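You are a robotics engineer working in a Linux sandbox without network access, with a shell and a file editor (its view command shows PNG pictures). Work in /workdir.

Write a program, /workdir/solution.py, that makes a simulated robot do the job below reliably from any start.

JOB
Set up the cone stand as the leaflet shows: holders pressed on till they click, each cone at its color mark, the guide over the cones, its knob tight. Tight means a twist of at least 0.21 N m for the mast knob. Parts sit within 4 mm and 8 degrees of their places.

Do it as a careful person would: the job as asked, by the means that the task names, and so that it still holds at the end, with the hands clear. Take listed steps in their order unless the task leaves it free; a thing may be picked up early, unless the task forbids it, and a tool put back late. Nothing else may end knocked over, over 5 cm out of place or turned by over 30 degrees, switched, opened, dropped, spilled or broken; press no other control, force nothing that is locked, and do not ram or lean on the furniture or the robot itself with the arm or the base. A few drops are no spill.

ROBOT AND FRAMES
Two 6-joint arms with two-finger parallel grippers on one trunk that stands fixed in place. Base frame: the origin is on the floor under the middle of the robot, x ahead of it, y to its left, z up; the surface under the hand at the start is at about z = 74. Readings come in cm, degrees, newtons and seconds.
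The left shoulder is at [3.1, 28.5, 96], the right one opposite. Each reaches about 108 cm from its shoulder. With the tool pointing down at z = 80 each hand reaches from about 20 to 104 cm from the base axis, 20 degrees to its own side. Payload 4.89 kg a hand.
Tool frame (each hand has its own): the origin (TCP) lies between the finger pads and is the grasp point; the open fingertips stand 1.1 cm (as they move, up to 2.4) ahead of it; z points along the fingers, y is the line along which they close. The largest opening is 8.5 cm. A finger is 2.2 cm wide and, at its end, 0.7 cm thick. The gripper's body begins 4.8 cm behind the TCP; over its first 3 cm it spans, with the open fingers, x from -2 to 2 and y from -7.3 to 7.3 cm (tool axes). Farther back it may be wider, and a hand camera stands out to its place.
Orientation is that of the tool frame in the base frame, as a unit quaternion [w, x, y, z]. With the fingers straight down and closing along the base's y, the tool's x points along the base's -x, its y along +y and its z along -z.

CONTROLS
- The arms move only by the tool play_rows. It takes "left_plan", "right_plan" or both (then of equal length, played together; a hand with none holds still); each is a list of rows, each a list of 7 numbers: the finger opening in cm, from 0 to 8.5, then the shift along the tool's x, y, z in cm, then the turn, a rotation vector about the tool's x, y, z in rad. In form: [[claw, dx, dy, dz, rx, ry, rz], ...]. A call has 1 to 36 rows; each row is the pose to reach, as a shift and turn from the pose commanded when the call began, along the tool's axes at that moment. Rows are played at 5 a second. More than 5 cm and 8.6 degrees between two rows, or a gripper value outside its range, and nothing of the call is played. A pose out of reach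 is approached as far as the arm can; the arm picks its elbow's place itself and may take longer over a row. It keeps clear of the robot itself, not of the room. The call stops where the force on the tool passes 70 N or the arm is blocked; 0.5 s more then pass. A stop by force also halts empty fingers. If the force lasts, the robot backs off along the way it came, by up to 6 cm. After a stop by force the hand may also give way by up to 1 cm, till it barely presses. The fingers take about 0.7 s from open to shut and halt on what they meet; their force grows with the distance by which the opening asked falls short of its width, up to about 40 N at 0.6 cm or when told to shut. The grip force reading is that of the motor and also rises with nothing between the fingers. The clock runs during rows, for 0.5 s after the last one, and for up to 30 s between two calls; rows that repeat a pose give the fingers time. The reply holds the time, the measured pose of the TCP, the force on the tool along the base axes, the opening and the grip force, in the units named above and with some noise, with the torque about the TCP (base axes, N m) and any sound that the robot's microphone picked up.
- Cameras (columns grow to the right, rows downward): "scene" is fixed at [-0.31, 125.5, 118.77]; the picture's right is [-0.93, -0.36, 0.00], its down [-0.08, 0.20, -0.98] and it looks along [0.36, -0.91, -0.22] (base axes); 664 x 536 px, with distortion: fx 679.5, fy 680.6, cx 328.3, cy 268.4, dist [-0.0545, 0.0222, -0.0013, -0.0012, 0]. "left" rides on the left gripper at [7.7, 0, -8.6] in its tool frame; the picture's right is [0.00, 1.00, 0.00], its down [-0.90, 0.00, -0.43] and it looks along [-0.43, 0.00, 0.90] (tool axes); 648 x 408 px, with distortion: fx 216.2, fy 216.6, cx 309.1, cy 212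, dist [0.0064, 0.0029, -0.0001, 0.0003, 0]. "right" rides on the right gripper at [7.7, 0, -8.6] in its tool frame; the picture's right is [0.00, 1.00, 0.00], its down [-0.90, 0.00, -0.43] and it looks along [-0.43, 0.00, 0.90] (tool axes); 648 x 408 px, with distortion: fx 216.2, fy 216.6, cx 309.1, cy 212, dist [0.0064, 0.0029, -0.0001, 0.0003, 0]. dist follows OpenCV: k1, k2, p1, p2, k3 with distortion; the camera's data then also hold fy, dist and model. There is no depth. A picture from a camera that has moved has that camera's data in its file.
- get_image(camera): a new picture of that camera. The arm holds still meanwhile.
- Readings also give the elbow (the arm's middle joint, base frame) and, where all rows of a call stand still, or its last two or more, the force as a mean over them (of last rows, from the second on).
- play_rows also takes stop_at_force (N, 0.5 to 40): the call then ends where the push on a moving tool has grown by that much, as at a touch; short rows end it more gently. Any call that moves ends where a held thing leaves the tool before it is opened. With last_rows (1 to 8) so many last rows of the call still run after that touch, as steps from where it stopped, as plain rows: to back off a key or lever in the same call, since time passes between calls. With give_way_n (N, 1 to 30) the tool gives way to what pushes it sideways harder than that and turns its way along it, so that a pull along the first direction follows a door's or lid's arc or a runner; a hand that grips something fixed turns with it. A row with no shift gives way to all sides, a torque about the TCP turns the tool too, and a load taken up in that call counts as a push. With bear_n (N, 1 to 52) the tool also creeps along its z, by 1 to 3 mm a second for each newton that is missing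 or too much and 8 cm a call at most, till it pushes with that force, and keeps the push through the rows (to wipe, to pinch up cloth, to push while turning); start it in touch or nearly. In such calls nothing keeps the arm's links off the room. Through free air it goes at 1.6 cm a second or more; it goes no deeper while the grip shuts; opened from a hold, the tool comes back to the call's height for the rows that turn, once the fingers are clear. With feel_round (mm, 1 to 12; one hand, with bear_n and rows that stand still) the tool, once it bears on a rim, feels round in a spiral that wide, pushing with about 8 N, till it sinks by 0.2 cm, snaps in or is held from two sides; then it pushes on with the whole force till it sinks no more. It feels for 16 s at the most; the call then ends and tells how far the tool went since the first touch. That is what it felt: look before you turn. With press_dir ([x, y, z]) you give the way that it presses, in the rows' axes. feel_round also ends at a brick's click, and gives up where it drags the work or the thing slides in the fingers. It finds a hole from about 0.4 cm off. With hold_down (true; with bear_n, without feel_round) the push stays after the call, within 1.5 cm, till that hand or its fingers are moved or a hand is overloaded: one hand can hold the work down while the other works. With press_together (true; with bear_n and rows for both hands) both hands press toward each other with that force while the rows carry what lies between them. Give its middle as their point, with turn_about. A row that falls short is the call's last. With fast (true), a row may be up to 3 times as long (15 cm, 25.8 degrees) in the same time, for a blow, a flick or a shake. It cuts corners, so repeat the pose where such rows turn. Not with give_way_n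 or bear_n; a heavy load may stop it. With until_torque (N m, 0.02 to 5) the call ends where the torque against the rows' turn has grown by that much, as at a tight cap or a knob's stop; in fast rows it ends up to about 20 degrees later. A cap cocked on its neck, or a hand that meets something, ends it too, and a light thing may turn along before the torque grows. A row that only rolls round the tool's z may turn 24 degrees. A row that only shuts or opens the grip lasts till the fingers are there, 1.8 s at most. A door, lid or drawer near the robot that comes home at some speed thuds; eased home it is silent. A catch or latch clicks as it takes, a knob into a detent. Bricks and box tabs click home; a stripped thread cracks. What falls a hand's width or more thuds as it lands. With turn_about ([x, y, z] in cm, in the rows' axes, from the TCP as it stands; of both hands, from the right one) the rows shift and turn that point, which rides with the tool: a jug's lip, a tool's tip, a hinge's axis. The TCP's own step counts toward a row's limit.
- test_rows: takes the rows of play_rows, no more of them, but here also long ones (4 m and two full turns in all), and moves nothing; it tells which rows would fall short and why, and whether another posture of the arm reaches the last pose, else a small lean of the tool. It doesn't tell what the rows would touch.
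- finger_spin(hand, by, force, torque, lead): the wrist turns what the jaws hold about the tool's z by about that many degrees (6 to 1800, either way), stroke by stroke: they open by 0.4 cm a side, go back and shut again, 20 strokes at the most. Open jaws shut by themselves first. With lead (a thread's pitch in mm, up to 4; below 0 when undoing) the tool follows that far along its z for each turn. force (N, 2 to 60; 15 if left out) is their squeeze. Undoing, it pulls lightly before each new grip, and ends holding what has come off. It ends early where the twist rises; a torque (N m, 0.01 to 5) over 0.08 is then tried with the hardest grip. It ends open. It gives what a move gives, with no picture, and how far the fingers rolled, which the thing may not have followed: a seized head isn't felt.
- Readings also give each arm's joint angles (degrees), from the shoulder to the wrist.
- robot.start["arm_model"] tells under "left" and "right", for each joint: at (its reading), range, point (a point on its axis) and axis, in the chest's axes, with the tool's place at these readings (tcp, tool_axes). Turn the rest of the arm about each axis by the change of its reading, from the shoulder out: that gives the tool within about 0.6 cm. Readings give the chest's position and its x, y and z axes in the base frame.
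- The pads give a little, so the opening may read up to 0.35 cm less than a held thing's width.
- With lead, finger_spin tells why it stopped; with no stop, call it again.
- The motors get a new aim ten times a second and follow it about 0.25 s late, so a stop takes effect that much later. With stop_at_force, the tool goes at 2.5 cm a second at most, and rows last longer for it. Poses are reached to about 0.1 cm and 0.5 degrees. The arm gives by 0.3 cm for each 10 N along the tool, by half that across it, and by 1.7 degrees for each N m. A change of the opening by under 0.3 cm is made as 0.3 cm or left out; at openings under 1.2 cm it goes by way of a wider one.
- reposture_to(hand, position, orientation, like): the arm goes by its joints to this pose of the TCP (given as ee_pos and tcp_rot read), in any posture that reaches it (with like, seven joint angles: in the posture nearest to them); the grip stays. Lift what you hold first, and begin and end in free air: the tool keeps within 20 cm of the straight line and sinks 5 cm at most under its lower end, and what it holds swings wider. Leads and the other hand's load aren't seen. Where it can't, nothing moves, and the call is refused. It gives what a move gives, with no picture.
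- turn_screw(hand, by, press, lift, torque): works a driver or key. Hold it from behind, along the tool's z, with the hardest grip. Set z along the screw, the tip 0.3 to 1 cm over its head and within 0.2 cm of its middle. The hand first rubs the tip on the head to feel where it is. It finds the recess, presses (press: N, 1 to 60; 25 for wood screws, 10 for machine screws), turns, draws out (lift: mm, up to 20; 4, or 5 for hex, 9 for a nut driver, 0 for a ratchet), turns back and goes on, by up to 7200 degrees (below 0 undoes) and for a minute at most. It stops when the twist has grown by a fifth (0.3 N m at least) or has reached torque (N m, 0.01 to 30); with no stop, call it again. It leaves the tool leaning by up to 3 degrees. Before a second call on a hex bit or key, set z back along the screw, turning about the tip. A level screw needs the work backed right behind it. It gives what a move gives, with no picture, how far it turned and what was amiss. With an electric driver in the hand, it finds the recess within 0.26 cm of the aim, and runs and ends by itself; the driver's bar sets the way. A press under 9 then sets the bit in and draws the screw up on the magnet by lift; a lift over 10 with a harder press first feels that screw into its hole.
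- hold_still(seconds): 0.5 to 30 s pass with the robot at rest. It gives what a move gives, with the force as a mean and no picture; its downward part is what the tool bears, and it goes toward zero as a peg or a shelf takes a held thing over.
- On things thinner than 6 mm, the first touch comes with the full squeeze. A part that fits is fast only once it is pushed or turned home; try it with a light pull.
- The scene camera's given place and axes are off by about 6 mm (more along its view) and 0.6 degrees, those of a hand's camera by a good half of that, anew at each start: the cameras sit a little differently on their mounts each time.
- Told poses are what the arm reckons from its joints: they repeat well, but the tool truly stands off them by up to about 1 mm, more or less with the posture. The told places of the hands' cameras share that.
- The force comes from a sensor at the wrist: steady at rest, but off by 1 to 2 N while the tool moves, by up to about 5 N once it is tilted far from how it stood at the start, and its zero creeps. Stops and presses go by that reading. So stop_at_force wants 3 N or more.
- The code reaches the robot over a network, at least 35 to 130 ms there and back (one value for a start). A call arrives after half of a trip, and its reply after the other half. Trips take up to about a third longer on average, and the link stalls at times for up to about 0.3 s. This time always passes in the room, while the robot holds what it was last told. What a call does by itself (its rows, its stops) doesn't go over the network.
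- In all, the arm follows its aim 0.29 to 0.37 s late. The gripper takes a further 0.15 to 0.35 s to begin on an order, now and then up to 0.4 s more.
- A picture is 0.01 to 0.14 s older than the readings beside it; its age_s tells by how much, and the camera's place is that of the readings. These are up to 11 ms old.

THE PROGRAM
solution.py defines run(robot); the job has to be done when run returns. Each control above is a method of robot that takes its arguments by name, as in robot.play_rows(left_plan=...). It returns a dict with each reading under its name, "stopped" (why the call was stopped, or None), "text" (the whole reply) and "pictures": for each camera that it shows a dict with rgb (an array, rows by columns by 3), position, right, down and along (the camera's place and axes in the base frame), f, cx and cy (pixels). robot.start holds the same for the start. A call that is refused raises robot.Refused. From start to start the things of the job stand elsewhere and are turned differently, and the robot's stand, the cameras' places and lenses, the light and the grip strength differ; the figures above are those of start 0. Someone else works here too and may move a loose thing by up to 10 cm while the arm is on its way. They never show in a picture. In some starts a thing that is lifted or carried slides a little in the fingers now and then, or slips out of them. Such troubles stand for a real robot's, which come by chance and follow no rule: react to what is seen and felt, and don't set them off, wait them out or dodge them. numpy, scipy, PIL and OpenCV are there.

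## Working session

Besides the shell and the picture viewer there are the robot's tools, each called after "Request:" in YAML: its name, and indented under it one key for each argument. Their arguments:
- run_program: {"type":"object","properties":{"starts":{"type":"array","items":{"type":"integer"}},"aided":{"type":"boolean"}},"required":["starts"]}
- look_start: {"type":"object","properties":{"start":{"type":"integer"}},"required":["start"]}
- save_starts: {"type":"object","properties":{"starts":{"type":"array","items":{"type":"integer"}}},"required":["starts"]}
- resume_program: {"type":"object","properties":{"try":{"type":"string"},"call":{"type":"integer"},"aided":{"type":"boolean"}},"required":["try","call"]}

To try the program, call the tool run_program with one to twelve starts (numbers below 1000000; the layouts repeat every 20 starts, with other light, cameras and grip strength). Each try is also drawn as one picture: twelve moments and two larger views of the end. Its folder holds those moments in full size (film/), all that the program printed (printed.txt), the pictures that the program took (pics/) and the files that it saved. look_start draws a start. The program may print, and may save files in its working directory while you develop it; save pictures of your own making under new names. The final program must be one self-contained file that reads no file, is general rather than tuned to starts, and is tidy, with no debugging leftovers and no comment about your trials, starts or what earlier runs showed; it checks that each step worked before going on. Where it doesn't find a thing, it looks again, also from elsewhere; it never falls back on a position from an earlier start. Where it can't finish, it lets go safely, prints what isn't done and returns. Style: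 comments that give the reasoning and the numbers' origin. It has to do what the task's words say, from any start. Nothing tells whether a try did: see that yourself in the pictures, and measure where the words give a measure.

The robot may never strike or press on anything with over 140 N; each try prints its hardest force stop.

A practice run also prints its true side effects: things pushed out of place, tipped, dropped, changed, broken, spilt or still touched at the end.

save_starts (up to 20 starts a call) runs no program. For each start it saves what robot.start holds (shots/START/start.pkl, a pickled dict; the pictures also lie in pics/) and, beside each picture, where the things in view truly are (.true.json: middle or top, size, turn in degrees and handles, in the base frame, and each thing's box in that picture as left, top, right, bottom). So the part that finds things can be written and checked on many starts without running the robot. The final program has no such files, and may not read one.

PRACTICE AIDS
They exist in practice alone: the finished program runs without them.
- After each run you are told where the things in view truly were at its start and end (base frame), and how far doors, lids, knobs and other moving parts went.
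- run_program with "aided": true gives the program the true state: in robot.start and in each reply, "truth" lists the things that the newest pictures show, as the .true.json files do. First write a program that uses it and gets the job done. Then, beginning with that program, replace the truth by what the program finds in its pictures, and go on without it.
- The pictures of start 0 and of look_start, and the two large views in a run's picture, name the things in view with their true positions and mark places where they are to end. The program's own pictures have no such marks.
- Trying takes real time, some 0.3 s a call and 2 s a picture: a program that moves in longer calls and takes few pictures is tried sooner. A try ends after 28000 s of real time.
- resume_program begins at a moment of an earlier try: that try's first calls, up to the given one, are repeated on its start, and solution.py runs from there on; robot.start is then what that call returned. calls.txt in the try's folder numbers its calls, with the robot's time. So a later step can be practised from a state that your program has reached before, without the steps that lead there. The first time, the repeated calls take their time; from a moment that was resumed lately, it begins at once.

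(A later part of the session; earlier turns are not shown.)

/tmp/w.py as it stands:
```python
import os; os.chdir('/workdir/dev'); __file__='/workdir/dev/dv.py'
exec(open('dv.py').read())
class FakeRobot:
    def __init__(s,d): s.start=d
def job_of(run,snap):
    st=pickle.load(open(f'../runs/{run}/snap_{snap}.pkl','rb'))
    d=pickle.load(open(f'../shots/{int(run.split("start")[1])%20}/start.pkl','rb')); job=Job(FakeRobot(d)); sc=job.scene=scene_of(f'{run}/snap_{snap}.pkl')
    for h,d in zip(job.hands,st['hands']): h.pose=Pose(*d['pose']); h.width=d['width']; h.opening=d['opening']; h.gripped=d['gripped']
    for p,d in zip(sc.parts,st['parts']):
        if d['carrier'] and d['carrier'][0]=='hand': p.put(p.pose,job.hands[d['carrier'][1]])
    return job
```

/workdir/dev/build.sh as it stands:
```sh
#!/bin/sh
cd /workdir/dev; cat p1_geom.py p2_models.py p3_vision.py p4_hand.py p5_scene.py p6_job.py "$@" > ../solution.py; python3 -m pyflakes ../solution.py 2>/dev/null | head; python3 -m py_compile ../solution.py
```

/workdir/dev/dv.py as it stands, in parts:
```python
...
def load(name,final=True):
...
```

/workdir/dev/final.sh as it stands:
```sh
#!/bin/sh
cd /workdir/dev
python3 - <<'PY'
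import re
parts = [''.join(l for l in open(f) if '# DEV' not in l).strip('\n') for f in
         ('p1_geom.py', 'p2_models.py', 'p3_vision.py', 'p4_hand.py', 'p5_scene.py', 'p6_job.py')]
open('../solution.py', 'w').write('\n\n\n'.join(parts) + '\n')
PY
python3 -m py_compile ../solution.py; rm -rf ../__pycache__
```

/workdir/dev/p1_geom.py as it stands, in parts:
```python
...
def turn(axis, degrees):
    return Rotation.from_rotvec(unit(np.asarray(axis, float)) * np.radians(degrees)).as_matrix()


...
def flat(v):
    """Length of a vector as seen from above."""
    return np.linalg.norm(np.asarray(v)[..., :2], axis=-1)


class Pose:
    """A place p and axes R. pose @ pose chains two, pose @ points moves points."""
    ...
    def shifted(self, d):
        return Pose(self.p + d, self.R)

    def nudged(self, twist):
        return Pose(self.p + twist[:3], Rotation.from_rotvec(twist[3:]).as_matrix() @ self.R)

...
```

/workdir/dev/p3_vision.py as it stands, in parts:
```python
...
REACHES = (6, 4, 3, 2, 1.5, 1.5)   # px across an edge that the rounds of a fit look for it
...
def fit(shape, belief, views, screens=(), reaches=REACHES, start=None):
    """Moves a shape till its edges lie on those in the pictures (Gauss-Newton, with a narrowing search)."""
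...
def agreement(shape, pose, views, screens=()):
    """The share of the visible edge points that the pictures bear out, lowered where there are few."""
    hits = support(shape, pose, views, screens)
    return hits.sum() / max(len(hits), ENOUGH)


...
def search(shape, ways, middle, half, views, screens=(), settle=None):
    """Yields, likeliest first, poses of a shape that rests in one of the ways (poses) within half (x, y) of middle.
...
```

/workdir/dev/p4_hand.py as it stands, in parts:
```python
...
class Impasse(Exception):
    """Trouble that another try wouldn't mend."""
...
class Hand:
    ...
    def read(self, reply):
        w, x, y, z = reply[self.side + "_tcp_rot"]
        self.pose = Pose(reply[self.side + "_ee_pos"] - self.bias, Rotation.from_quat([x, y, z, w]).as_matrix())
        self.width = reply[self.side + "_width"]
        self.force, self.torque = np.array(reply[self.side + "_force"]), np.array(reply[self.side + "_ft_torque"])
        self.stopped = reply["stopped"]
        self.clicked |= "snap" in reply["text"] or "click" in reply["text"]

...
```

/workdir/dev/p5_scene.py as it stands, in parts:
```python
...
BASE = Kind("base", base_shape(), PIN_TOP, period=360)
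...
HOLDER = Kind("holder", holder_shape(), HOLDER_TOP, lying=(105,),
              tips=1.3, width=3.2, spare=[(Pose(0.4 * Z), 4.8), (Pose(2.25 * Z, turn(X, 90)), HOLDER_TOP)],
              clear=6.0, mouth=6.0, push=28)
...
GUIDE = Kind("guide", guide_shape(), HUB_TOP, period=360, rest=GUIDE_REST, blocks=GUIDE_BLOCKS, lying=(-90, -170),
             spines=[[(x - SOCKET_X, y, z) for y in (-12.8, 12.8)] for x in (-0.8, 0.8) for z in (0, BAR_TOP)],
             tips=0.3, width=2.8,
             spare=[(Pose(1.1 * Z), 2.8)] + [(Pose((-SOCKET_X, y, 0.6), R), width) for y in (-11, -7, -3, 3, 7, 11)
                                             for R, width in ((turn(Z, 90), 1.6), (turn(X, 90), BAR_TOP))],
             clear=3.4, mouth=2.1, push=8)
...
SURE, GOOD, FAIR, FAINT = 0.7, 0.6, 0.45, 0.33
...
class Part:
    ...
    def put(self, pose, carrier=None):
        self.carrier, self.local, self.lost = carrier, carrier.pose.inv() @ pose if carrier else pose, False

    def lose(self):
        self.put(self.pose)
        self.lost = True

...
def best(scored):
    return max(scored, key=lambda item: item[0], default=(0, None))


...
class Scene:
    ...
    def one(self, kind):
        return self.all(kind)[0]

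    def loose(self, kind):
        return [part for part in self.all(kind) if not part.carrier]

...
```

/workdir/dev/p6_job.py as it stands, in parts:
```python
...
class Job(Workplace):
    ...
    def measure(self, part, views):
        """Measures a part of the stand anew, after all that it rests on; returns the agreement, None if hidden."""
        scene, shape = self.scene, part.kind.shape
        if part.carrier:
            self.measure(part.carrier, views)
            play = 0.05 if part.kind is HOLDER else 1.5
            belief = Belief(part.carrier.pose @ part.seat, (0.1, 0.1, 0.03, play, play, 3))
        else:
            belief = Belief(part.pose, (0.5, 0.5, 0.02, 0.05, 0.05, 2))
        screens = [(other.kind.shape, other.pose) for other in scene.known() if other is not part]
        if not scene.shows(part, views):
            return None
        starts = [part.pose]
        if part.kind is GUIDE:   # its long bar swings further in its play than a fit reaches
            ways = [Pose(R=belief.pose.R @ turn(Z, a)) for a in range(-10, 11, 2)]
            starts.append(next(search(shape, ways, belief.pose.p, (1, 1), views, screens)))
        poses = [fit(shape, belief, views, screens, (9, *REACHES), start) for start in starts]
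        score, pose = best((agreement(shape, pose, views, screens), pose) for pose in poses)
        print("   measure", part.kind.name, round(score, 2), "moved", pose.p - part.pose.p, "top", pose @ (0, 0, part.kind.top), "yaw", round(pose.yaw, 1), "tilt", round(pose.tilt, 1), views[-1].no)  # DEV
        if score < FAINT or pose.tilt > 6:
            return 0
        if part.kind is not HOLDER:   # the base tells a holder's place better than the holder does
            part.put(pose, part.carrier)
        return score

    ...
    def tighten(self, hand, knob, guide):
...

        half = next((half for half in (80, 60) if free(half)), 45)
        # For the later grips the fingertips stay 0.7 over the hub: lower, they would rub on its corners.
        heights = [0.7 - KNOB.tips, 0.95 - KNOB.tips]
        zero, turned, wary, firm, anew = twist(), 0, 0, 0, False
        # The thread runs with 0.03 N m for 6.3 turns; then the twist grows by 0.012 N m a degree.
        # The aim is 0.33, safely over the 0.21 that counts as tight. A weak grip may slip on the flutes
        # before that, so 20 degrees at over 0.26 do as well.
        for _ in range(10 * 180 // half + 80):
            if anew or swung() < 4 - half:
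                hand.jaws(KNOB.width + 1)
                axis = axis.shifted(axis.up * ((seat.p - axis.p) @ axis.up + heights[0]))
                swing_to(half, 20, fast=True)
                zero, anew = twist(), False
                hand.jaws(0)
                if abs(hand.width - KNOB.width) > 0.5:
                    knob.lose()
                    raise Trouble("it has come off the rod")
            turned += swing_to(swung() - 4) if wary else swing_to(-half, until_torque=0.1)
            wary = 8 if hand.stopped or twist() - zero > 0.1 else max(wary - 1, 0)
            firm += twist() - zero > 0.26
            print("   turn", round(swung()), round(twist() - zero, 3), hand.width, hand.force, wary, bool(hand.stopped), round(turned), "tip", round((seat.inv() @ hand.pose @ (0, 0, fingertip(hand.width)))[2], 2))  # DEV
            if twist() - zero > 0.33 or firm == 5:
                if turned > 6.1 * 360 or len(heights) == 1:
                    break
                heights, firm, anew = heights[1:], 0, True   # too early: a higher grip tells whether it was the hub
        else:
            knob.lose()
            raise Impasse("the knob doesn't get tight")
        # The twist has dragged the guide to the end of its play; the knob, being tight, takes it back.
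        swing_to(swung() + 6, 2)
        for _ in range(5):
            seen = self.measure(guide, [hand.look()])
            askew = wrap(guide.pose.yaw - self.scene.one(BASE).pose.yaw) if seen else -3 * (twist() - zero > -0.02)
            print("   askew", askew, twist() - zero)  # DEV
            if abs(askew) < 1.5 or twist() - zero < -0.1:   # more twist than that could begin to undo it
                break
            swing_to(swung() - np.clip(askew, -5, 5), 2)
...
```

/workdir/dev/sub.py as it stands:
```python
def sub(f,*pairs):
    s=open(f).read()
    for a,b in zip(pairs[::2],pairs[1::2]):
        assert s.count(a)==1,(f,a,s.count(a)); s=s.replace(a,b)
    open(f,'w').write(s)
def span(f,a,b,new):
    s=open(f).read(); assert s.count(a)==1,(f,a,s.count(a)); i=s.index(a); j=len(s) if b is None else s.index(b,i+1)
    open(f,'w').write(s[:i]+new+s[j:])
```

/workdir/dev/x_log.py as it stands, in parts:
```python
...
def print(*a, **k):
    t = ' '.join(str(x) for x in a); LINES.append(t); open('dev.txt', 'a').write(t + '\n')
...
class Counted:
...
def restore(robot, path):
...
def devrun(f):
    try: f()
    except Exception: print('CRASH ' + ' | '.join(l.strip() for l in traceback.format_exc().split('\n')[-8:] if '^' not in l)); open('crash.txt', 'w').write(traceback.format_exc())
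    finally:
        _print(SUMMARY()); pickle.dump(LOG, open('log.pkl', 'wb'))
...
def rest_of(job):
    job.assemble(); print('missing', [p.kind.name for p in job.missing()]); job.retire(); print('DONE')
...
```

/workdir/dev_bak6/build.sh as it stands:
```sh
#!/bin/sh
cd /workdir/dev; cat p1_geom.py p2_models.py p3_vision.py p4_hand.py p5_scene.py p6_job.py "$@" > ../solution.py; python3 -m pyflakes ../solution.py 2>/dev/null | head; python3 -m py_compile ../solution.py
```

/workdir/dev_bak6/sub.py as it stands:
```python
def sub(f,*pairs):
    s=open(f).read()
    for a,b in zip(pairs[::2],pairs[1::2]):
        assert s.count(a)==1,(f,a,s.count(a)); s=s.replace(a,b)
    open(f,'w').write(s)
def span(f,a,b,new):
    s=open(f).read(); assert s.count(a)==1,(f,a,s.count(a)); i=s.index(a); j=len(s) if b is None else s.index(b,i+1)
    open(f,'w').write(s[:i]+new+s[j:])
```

```bash
cd /workdir; grep -n "MOUNT knob" -A60 runs/049_start158/dev.txt | cut -c1-170 | tail -75; grep -n SNAP runs/049_start158/dev.txt | tail -5
```

```text
282:MOUNT knob [55.417 -7.981 74.82 ]
283-   retilt 0.73 33 0.73 33
284-   track knob 0.73 [55.409 -7.976 74.809] 11.0 33.2 126
285-   ends False -0.02 0.3 124
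286-   ends False 0.01 0.39 125
287-   ends False -0.02 0.49 126
288-   plan 2.75 False
289-   pick knob left heading -4 lean 10 tool tilt 43
290-   retilt 0.7 33 0.7 33
291-   track knob 0.7 [55.414 -7.986 74.868] 11.0 32.8 126
292-   ends False -0.0 0.73 127
293-   ends False -0.01 0.77 124
294-   ends False 0.01 0.85 125
295-   ends False -0.03 0.95 126
296-   track knob 0.77 [55.477 -7.984 74.876] 11.0 32.8 128
297-   ends False -0.0 1.24 128
298-   grip knob [0.83 0.76 0.27 0.14 0.2 ] pad [0.005 0.025 0.005] foot [0.005 0.029 0.004] rot [-0.144  0.016  0.069] w 2.97 132
299-   measure base 0.59 moved [-0.041  0.024 -0.003] top [76.471 11.143 82.5  ] yaw 0.2 tilt 0.0 132
300-   measure mast 0.79 moved [-0.054 -0.016  0.004] top [82.42  11.132 90.492] yaw -0.0 tilt 1.5 132
301-   measure rod 0.8 moved [ 0.074 -0.019 -0.014] top [ 81.823  11.092 103.03 ] yaw -0.4 tilt 2.3 132
302-   measure guide 0.75 moved [0.721 0.005 0.091] top [ 81.847  11.129 101.94 ] yaw 0.1 tilt 3.5 132
303-   peck 0 sunk 0.61 off [0.027 0.008] [-0.8 -0.6  0.1] stop
304-   turn -80 0.064 2.97 [ 0.   0.2 -0.6] 0 False 80 tip 1.21
305-   turn -80 0.131 2.97 [-0.2 -0.9  1.8] 8 False 240 tip 0.86
306-   turn 76 0.031 2.87 [-1.2  0.1 -1.2] 7 False 244 tip 0.94
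307-   turn 72 0.03 2.87 [-1.1 -0.3 -0.9] 6 False 248 tip 0.94
308-   turn 68 0.05 2.87 [-0.6 -0.2 -1. ] 5 False 252 tip 0.93
309-   turn 64 0.051 2.87 [-0.8 -0.5 -1.1] 4 False 256 tip 0.96
310-   turn 60 0.035 2.87 [-0.5 -0.3 -0.9] 3 False 260 tip 0.96
311-   turn 56 0.04 2.87 [-1.  -0.4 -1.4] 2 False 264 tip 0.96
312-   turn 52 0.041 2.87 [-0.7 -0.3 -0.8] 1 False 268 tip 0.95
313-   turn 48 0.038 2.87 [-0.7 -0.6 -1.1] 0 False 272 tip 0.95
314-   turn -80 0.122 2.87 [-0.7 -0.5 -0.5] 8 False 400 tip 0.91
315-   turn 76 0.039 3.0 [-1.9 -0.6 -0.6] 7 False 404 tip 1.0
316-   turn 72 0.02 3.0 [-1.8 -0.6 -1. ] 6 False 408 tip 1.01
317-   turn 68 0.037 3.0 [-1.5 -0.4 -0.7] 5 False 412 tip 1.01
318-   turn 64 0.042 3.0 [-2.2  0.  -0.6] 4 False 416 tip 1.0
319-   turn 60 0.032 3.0 [-2.3 -0.2 -0.7] 3 False 420 tip 0.96
320-   turn 56 0.047 3.0 [-1.3  0.  -1. ] 2 False 424 tip 0.97
321-   turn 52 0.068 3.0 [-1.1 -0.3 -1.1] 1 False 428 tip 0.97
322-   turn 48 0.067 3.0 [-1.1 -0.2 -1.4] 0 False 432 tip 0.97
323-   turn -80 0.146 3.0 [-0.9 -0.6 -0.6] 8 False 560 tip 0.91
324-   turn 76 0.046 2.9 [-1.5  0.  -0.7] 7 False 564 tip 0.98
325-   turn 72 0.04 2.9 [-0.9 -0.1 -0.8] 6 False 568 tip 0.97
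326-   turn 68 0.049 2.9 [-1.   0.2 -1.1] 5 False 572 tip 0.97
327-   turn 64 0.057 2.9 [-1.1 -0.3 -1.1] 4 False 576 tip 0.97
328-   turn 60 0.04 2.9 [-1.4 -0.3 -1. ] 3 False 580 tip 0.94
329-   turn 56 0.077 2.9 [-1.2  0.4 -0.8] 2 False 584 tip 0.97
330-   turn 52 0.05 2.9 [-1.3  0.2 -0.8] 1 False 588 tip 0.94
331-   turn 48 0.042 2.9 [-0.5 -0.1 -0.8] 0 False 592 tip 0.93
332-   turn -80 0.126 2.87 [-0.4 -0.6 -0.9] 8 False 720 tip 0.89
333-   turn 76 0.039 2.97 [-1.4 -0.4 -0.9] 7 False 724 tip 0.99
334-   turn 72 0.04 2.97 [-1.2 -0.2 -0.5] 6 False 728 tip 0.98
335-   turn 68 0.042 2.97 [-1.4 -0.3 -0.8] 5 False 732 tip 0.98
336-   turn 64 0.031 2.97 [-1.3 -0.2 -1.3] 4 False 736 tip 0.98
337-   turn 60 0.032 2.97 [-1.2 -0.2 -0.8] 3 False 740 tip 1.0
338-   turn 56 0.05 2.97 [-0.9 -0.5 -1. ] 2 False 744 tip 0.99
339-   turn 52 0.042 2.97 [-0.7  0.  -0.8] 1 False 748 tip 1.01
340-   turn 48 0.062 2.97 [-1.  -0.4 -0.4] 0 False 752 tip 0.99
341-   turn -80 0.132 2.97 [-0.9 -0.5 -0.6] 8 False 880 tip 0.94
342-   turn 76 0.034 2.97 [-1.7 -0.1 -0.7] 7 False 883 tip 0.98
206:SNAP free_hands  call 376 cpu 189
240:SNAP mount rod call 421 cpu 263
261:SNAP mount guide call 497 cpu 289
281:SNAP mount knob call 534 cpu 294
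407:SNAP free_hands  call 715 cpu 317
```

```bash
cd /workdir/dev; cat > /tmp/e.py <<'EOF'
exec(open('/workdir/dev/sub.py').read())
sub('p6_job.py',
'''        for _ in range(10 * 180 // half + 80):
            if anew''','''        for moves in itertools.count():
            if turned > 10 * 360 or moves > 400:
                knob.lose()
                raise Impasse("the knob doesn't get tight")
            if anew''',
'''        else:
            knob.lose()
            raise Impasse("the knob doesn't get tight")
        # The twist has''','''        # The twist has''',
'''        starts = [part.pose]
        if part.kind is GUIDE:   # its long bar swings further in its play than a fit reaches
            ways = [Pose(R=belief.pose.R @ turn(Z, a)) for a in range(-10, 11, 2)]
            starts.append(next(search(shape, ways, belief.pose.p, (1, 1), views, screens)))
        poses = [fit(shape, belief, views, screens, (9, *REACHES), start) for start in starts]
        score, pose = best((agreement(shape, pose, views, screens), pose) for pose in poses)
''','''
        def fitted(start):
            pose = fit(shape, belief, views, screens, (9, *REACHES), start)
            return agreement(shape, pose, views, screens), pose

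        score, pose = fitted(part.pose)
        # The guide's long bar swings further in its play than a fit reaches; so may the base, if it is nudged.
        if part.kind is GUIDE or part.kind is BASE and score < GOOD:
            ways = [Pose(R=belief.pose.R @ turn(Z, a)) for a in range(-10, 11, 2)]
            other, at = fitted(next(search(shape, ways, belief.pose.p, (1, 1), views, screens)))
            if other > score + 0.1 * (part.kind is BASE):
                score, pose = other, at
''')
EOF
python3 /tmp/e.py; cat > /tmp/t.py <<'EOF'
exec(open('/tmp/w.py').read())
vs=load('049_start141',final=False)
for no in (36,37,38,41):
    job=job_of('049_start141',119); sc=job.scene; base=sc.one(BASE)
    v=vs[no]
    h=min(sc.loose(HOLDER),key=lambda p:flat(p.pose.p-(41.4,-35,0)))
    h.put([p for n,p,held in vs[no+1 if no<41 else no].parts if held][0] if 0 else [p for n,p,held in v.parts if held][0].shifted(-1.3*Z*(no==36)))
    t=time.time(); print(no,job.measure(base,[v]),base.pose.p,time.time()-t)
EOF
python3 /tmp/t.py; grep -h "measure base" ../runs/049_*/dev.txt | awk '{print int($3*20)/20}' | sort | uniq -c
```

```text
   measure base 0.79 moved [0.375 0.612 0.001] top [61.453  2.504 82.535] yaw -0.2 tilt 0.1 36
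36 0.7867082168879395 [61.46   2.517 74.935] 0.9021413326263428
   measure base 0.79 moved [ 0.366  0.634 -0.006] top [61.445  2.527 82.528] yaw -0.3 tilt 0.1 37
37 0.7862261310742307 [61.451  2.539 74.928] 0.9036726951599121
   measure base 0.8 moved [ 0.358  0.623 -0.012] top [61.437  2.516 82.522] yaw -0.3 tilt 0.1 38
38 0.7997301853843892 [61.443  2.528 74.922] 0.8924188613891602
   measure base 0.74 moved [0.338 0.613 0.001] top [61.417  2.505 82.535] yaw -0.2 tilt 0.1 41
41 0.744663249127284 [61.423  2.517 74.935] 0.8753654956817627
      1 0.35
      3 0.4
      2 0.45
      4 0.55
     18 0.6
     34 0.65
     29 0.7
     72 0.75
     87 0.8
     22 0.85
```

```bash
cd /workdir/dev; cat > /tmp/e.py <<'EOF'
exec(open('/workdir/dev/sub.py').read())
sub('p6_job.py','''            if other > score + 0.1 * (part.kind is BASE):
''','''            if other > max(score, GOOD if part.kind is BASE else 0):
''')
EOF
python3 /tmp/e.py; python3 /tmp/t.py | grep -v measure; cat > k7.py <<'EOF'

def run(robot):
    def f():
        rest_of(restore(Counted(robot, 534), '/workdir/runs/049_start158/snap_534.pkl'))
    devrun(f)
EOF
./build.sh x_log.py k7.py
```

```text
36 0.7867082168879395 [61.46   2.517 74.935] 0.9138615131378174
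37 0.7862261310742307 [61.451  2.539 74.928] 0.9079389572143555
38 0.7997301853843892 [61.443  2.528 74.922] 0.9371747970581055
41 0.744663249127284 [61.423  2.517 74.935] 0.8821990489959717
```

Request:
resume_program:
  try: "049_start158"
  call: 534

```text
start 158: the program ran to its end; ended at 1396 s after 231 calls; force stops 0; side effects: none; picture: runs/050_start158/film.png
truly, at the start (base frame, cm): cone stand base middle [78.1, 11.0, 78.7], turned -90.0 degrees; thread cone middle [78.9, 47.2, 80.6], turned -134.0 degrees; thread cone middle [56.9, 39.7, 80.6], turned -168.0 degrees; thread cone middle [68.7, 32.0, 80.6], turned 94.0 degrees; thread cone middle [66.5, 46.0, 80.6], turned 79.0 degrees; lower mast middle [82.0, -11.0, 81.9], turned -90.0 degrees; mast rod middle [82.0, -19.0, 82.7], turned -90.0 degrees; thread guide middle [62.5, 11.0, 77.0], turned -90.0 degrees; cone holder middle [63.0, -19.0, 77.1], turned 9.0 degrees; cone holder middle [57.2, -27.2, 77.1], turned -128.0 degrees; cone holder middle [73.7, -13.5, 77.1], turned -154.0 degrees; cone holder middle [69.7, -27.9, 77.1], turned 20.0 degrees; mast knob middle [54.8, -8.1, 75.5], turned -18.0 degrees; cone stand board middle [71.5, 11.0, 75.6], turned -90.0 degrees
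truly, at the end (base frame, cm): cone stand base middle [78.1, 11.0, 78.7], turned -90.0 degrees; thread cone middle [76.3, 22.2, 82.7], turned -164.0 degrees; thread cone middle [76.3, 14.8, 82.7], turned -123.0 degrees; thread cone middle [76.2, 7.3, 82.7], turned 49.0 degrees; thread cone middle [76.2, -0.3, 82.7], turned 79.0 degrees; lower mast middle [82.5, 11.0, 83.5], turned -90.0 degrees; mast rod middle [82.1, 11.0, 95.3], turned 0.0 degrees; thread guide middle [79.0, 11.0, 100.7], turned -91.0 degrees; cone holder middle [76.2, 14.7, 78.7], turned -22.0 degrees; cone holder middle [76.3, -0.3, 78.7], turned -98.0 degrees; cone holder middle [76.2, 22.2, 78.7], turned 177.0 degrees; cone holder middle [76.3, 7.2, 78.7], turned 65.0 degrees; mast knob middle [81.8, 11.0, 102.8], turned -23.0 degrees
pecks 0 
missing [] | DONE cpu 28
```

```bash
cd /workdir; tail -32 runs/050_start158/dev.txt | cut -c1-150; cd dev; ./final.sh; cd ..; awk 'length>120' solution.py | wc -l; grep -c DEV solution.py; python3 -m pyflakes solution.py; wc -l solution.py; cp solution.py final_v3.py; rm -rf dev_bak7; cp -r dev dev_bak7
```

```text
   measure base 0.67 moved [-0.011 -0.004 -0.002] top [76.362 11.106 82.496] yaw 0.0 tilt 0.0 10
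   measure mast 0.75 moved [ 0.029  0.    -0.001] top [82.39  11.082 90.482] yaw 2.1 tilt 1.5 10
   measure rod 0.89 moved [-0.004  0.029 -0.001] top [ 81.853  11.118 103.017] yaw 1.1 tilt 2.4 10
   measure guide 0.83 moved [-0.051 -0.003 -0.004] top [ 81.829  11.073 101.864] yaw 0.2 tilt 1.8 10
   askew 0.13992373883752407 0.00611485317759488
   measure base 0.68 moved [ 0.027  0.015 -0.005] top [76.389 11.121 82.491] yaw 0.0 tilt 0.0 11
   measure mast 0.88 moved [0.004 0.007 0.001] top [82.426 11.109 90.479] yaw 1.9 tilt 1.5 11
   measure rod 0.94 moved [ 0.02  -0.021  0.003] top [ 82.234  11.478 103.023] yaw -0.9 tilt 1.8 11
   measure guide 0.83 moved [-0.246 -0.233 -0.03 ] top [ 81.873  11.12  101.841] yaw -1.1 tilt 2.3 11
   measure knob 0.77 moved [0.013 0.02  0.   ] top [ 81.815  11.143 103.669] yaw -1.2 tilt 2.2 11
   measure base 0.83 moved [ 0.013 -0.026 -0.001] top [76.402 11.094 82.49 ] yaw -0.1 tilt 0.0 13
   measure base 0.83 moved [ 0.    -0.    -0.001] top [76.403 11.094 82.489] yaw -0.1 tilt 0.1 13
   measure mast 0.9 moved [-0.118  0.019  0.005] top [82.447 11.085 90.484] yaw 0.2 tilt 1.0 13
   measure guide 0.46 moved [-0.099  0.03  -0.009] top [ 81.898  11.131 101.841] yaw -0.9 tilt 1.9 13
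   measure base 0.84 moved [ 0.041  0.02  -0.003] top [76.444 11.113 82.486] yaw 0.1 tilt 0.1 14
   measure mast 0.9 moved [ 0.097  0.055 -0.004] top [82.754 11.282 90.478] yaw -0.3 tilt 0.6 14
   measure guide 0.53 moved [ 0.144  0.308 -0.027] top [ 82.315  11.672 101.803] yaw -0.1 tilt 5.8 14
   measure base 0.69 moved [-0.015 -0.012 -0.006] top [76.429 11.101 82.48 ] yaw 0.1 tilt 0.1 16
   measure mast 0.7 moved [-0.065 -0.059  0.001] top [82.358 11.098 90.469] yaw 2.9 tilt 1.6 16
   measure rod 0.74 moved [-0.104  0.098 -0.001] top [ 81.846  11.019 103.009] yaw -0.8 tilt 2.1 16
   measure guide 0.79 moved [ 0.247 -0.042  0.03 ] top [ 81.855  11.09  101.825] yaw -1.2 tilt 1.2 16
   measure base 0.83 moved [-0.024 -0.009  0.   ] top [76.406 11.092 82.481] yaw -0.1 tilt 0.1 13
   measure cone 0.89 moved [-0.027 -0.004  0.016] top [76.242  7.403 88.408] yaw -0.1 tilt 0.2 13
   measure base 0.83 moved [-0.  0.  0.] top [76.406 11.092 82.481] yaw -0.1 tilt 0.1 13
   measure cone 0.89 moved [-0.006 -0.004  0.013] top [76.327 14.931 88.416] yaw -0.1 tilt 0.2 13
   measure base 0.83 moved [-0. -0.  0.] top [76.406 11.092 82.481] yaw -0.1 tilt 0.1 13
   measure cone 0.87 moved [-0.035 -0.001  0.019] top [76.262 -0.173 88.391] yaw -0.1 tilt 0.1 13
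   measure base 0.83 moved [-0.  0.  0.] top [76.406 11.091 82.482] yaw -0.1 tilt 0.1 13
   measure cone 0.9 moved [-0.006  0.035  0.009] top [76.361 22.377 88.41 ] yaw -0.1 tilt 0.1 13
missing []
SNAP free_hands  call 762 cpu 28
DONE
0
0
2096 solution.py
python3.13: No module named pyflakes
```

```bash
cd /workdir; grep "   turn" runs/050_start158/dev.txt | tail -24 | cut -c1-120
```

```text
   turn 48 0.069 2.9 [-0.5 -0.1 -0.8] 0 False 1871 tip 0.89
   turn -80 0.116 2.9 [ 0.6 -0.6 -0.4] 8 False 2000 tip 0.85
   turn 76 0.027 2.97 [-0.8 -0.7 -1. ] 7 False 2004 tip 0.85
   turn 72 0.028 2.97 [-0.7 -0.4 -0.9] 6 False 2008 tip 0.85
   turn 68 0.049 2.97 [-0.6 -0.3 -0.6] 5 False 2012 tip 0.85
   turn 64 0.038 2.97 [-1.  -0.1 -0.9] 4 False 2016 tip 0.85
   turn 60 0.065 2.97 [-0.7 -0.8 -0.6] 3 False 2020 tip 0.84
   turn 56 0.067 2.97 [-1.  -0.7 -0.8] 2 False 2024 tip 0.84
   turn 52 0.067 2.97 [-1.1 -0.6 -0.8] 1 False 2028 tip 0.84
   turn 48 0.078 2.97 [-0.6 -0.5 -0.7] 0 False 2032 tip 0.84
   turn -80 0.127 2.97 [ 0.1 -1.1 -0.7] 8 False 2160 tip 0.8
   turn 76 0.036 3.0 [-0.8 -0.9 -0.7] 7 False 2164 tip 0.88
   turn 72 0.055 3.0 [-0.7 -0.2 -0.7] 6 False 2168 tip 0.88
   turn 68 0.05 3.0 [-1.3 -0.7 -0.4] 5 False 2172 tip 0.89
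   turn 64 0.041 3.0 [-1.  -0.2 -0.5] 4 False 2176 tip 0.89
   turn 60 0.069 3.0 [-0.7 -0.6 -0.2] 3 False 2180 tip 0.88
   turn 56 0.109 3.0 [-0.1 -0.5 -0.6] 8 False 2183 tip 0.88
   turn 52 0.124 3.0 [-0.5  0.1  0. ] 8 False 2188 tip 0.9
   turn 48 0.147 3.0 [-0.2 -0.7 -0.4] 8 False 2191 tip 0.9
   turn 44 0.159 3.0 [-1.2  0.5 -0.1] 8 False 2195 tip 0.87
   turn 40 0.195 3.0 [-0.6  0.  -0.5] 8 False 2199 tip 0.87
   turn 36 0.247 3.0 [-0.1  0.5  0.3] 8 False 2204 tip 0.89
   turn 32 0.299 3.0 [-0.1  0.1  2. ] 8 False 2208 tip 0.88
   turn 29 0.33 3.0 [ 0.2 -0.2  2.6] 8 False 2211 tip 0.88
```

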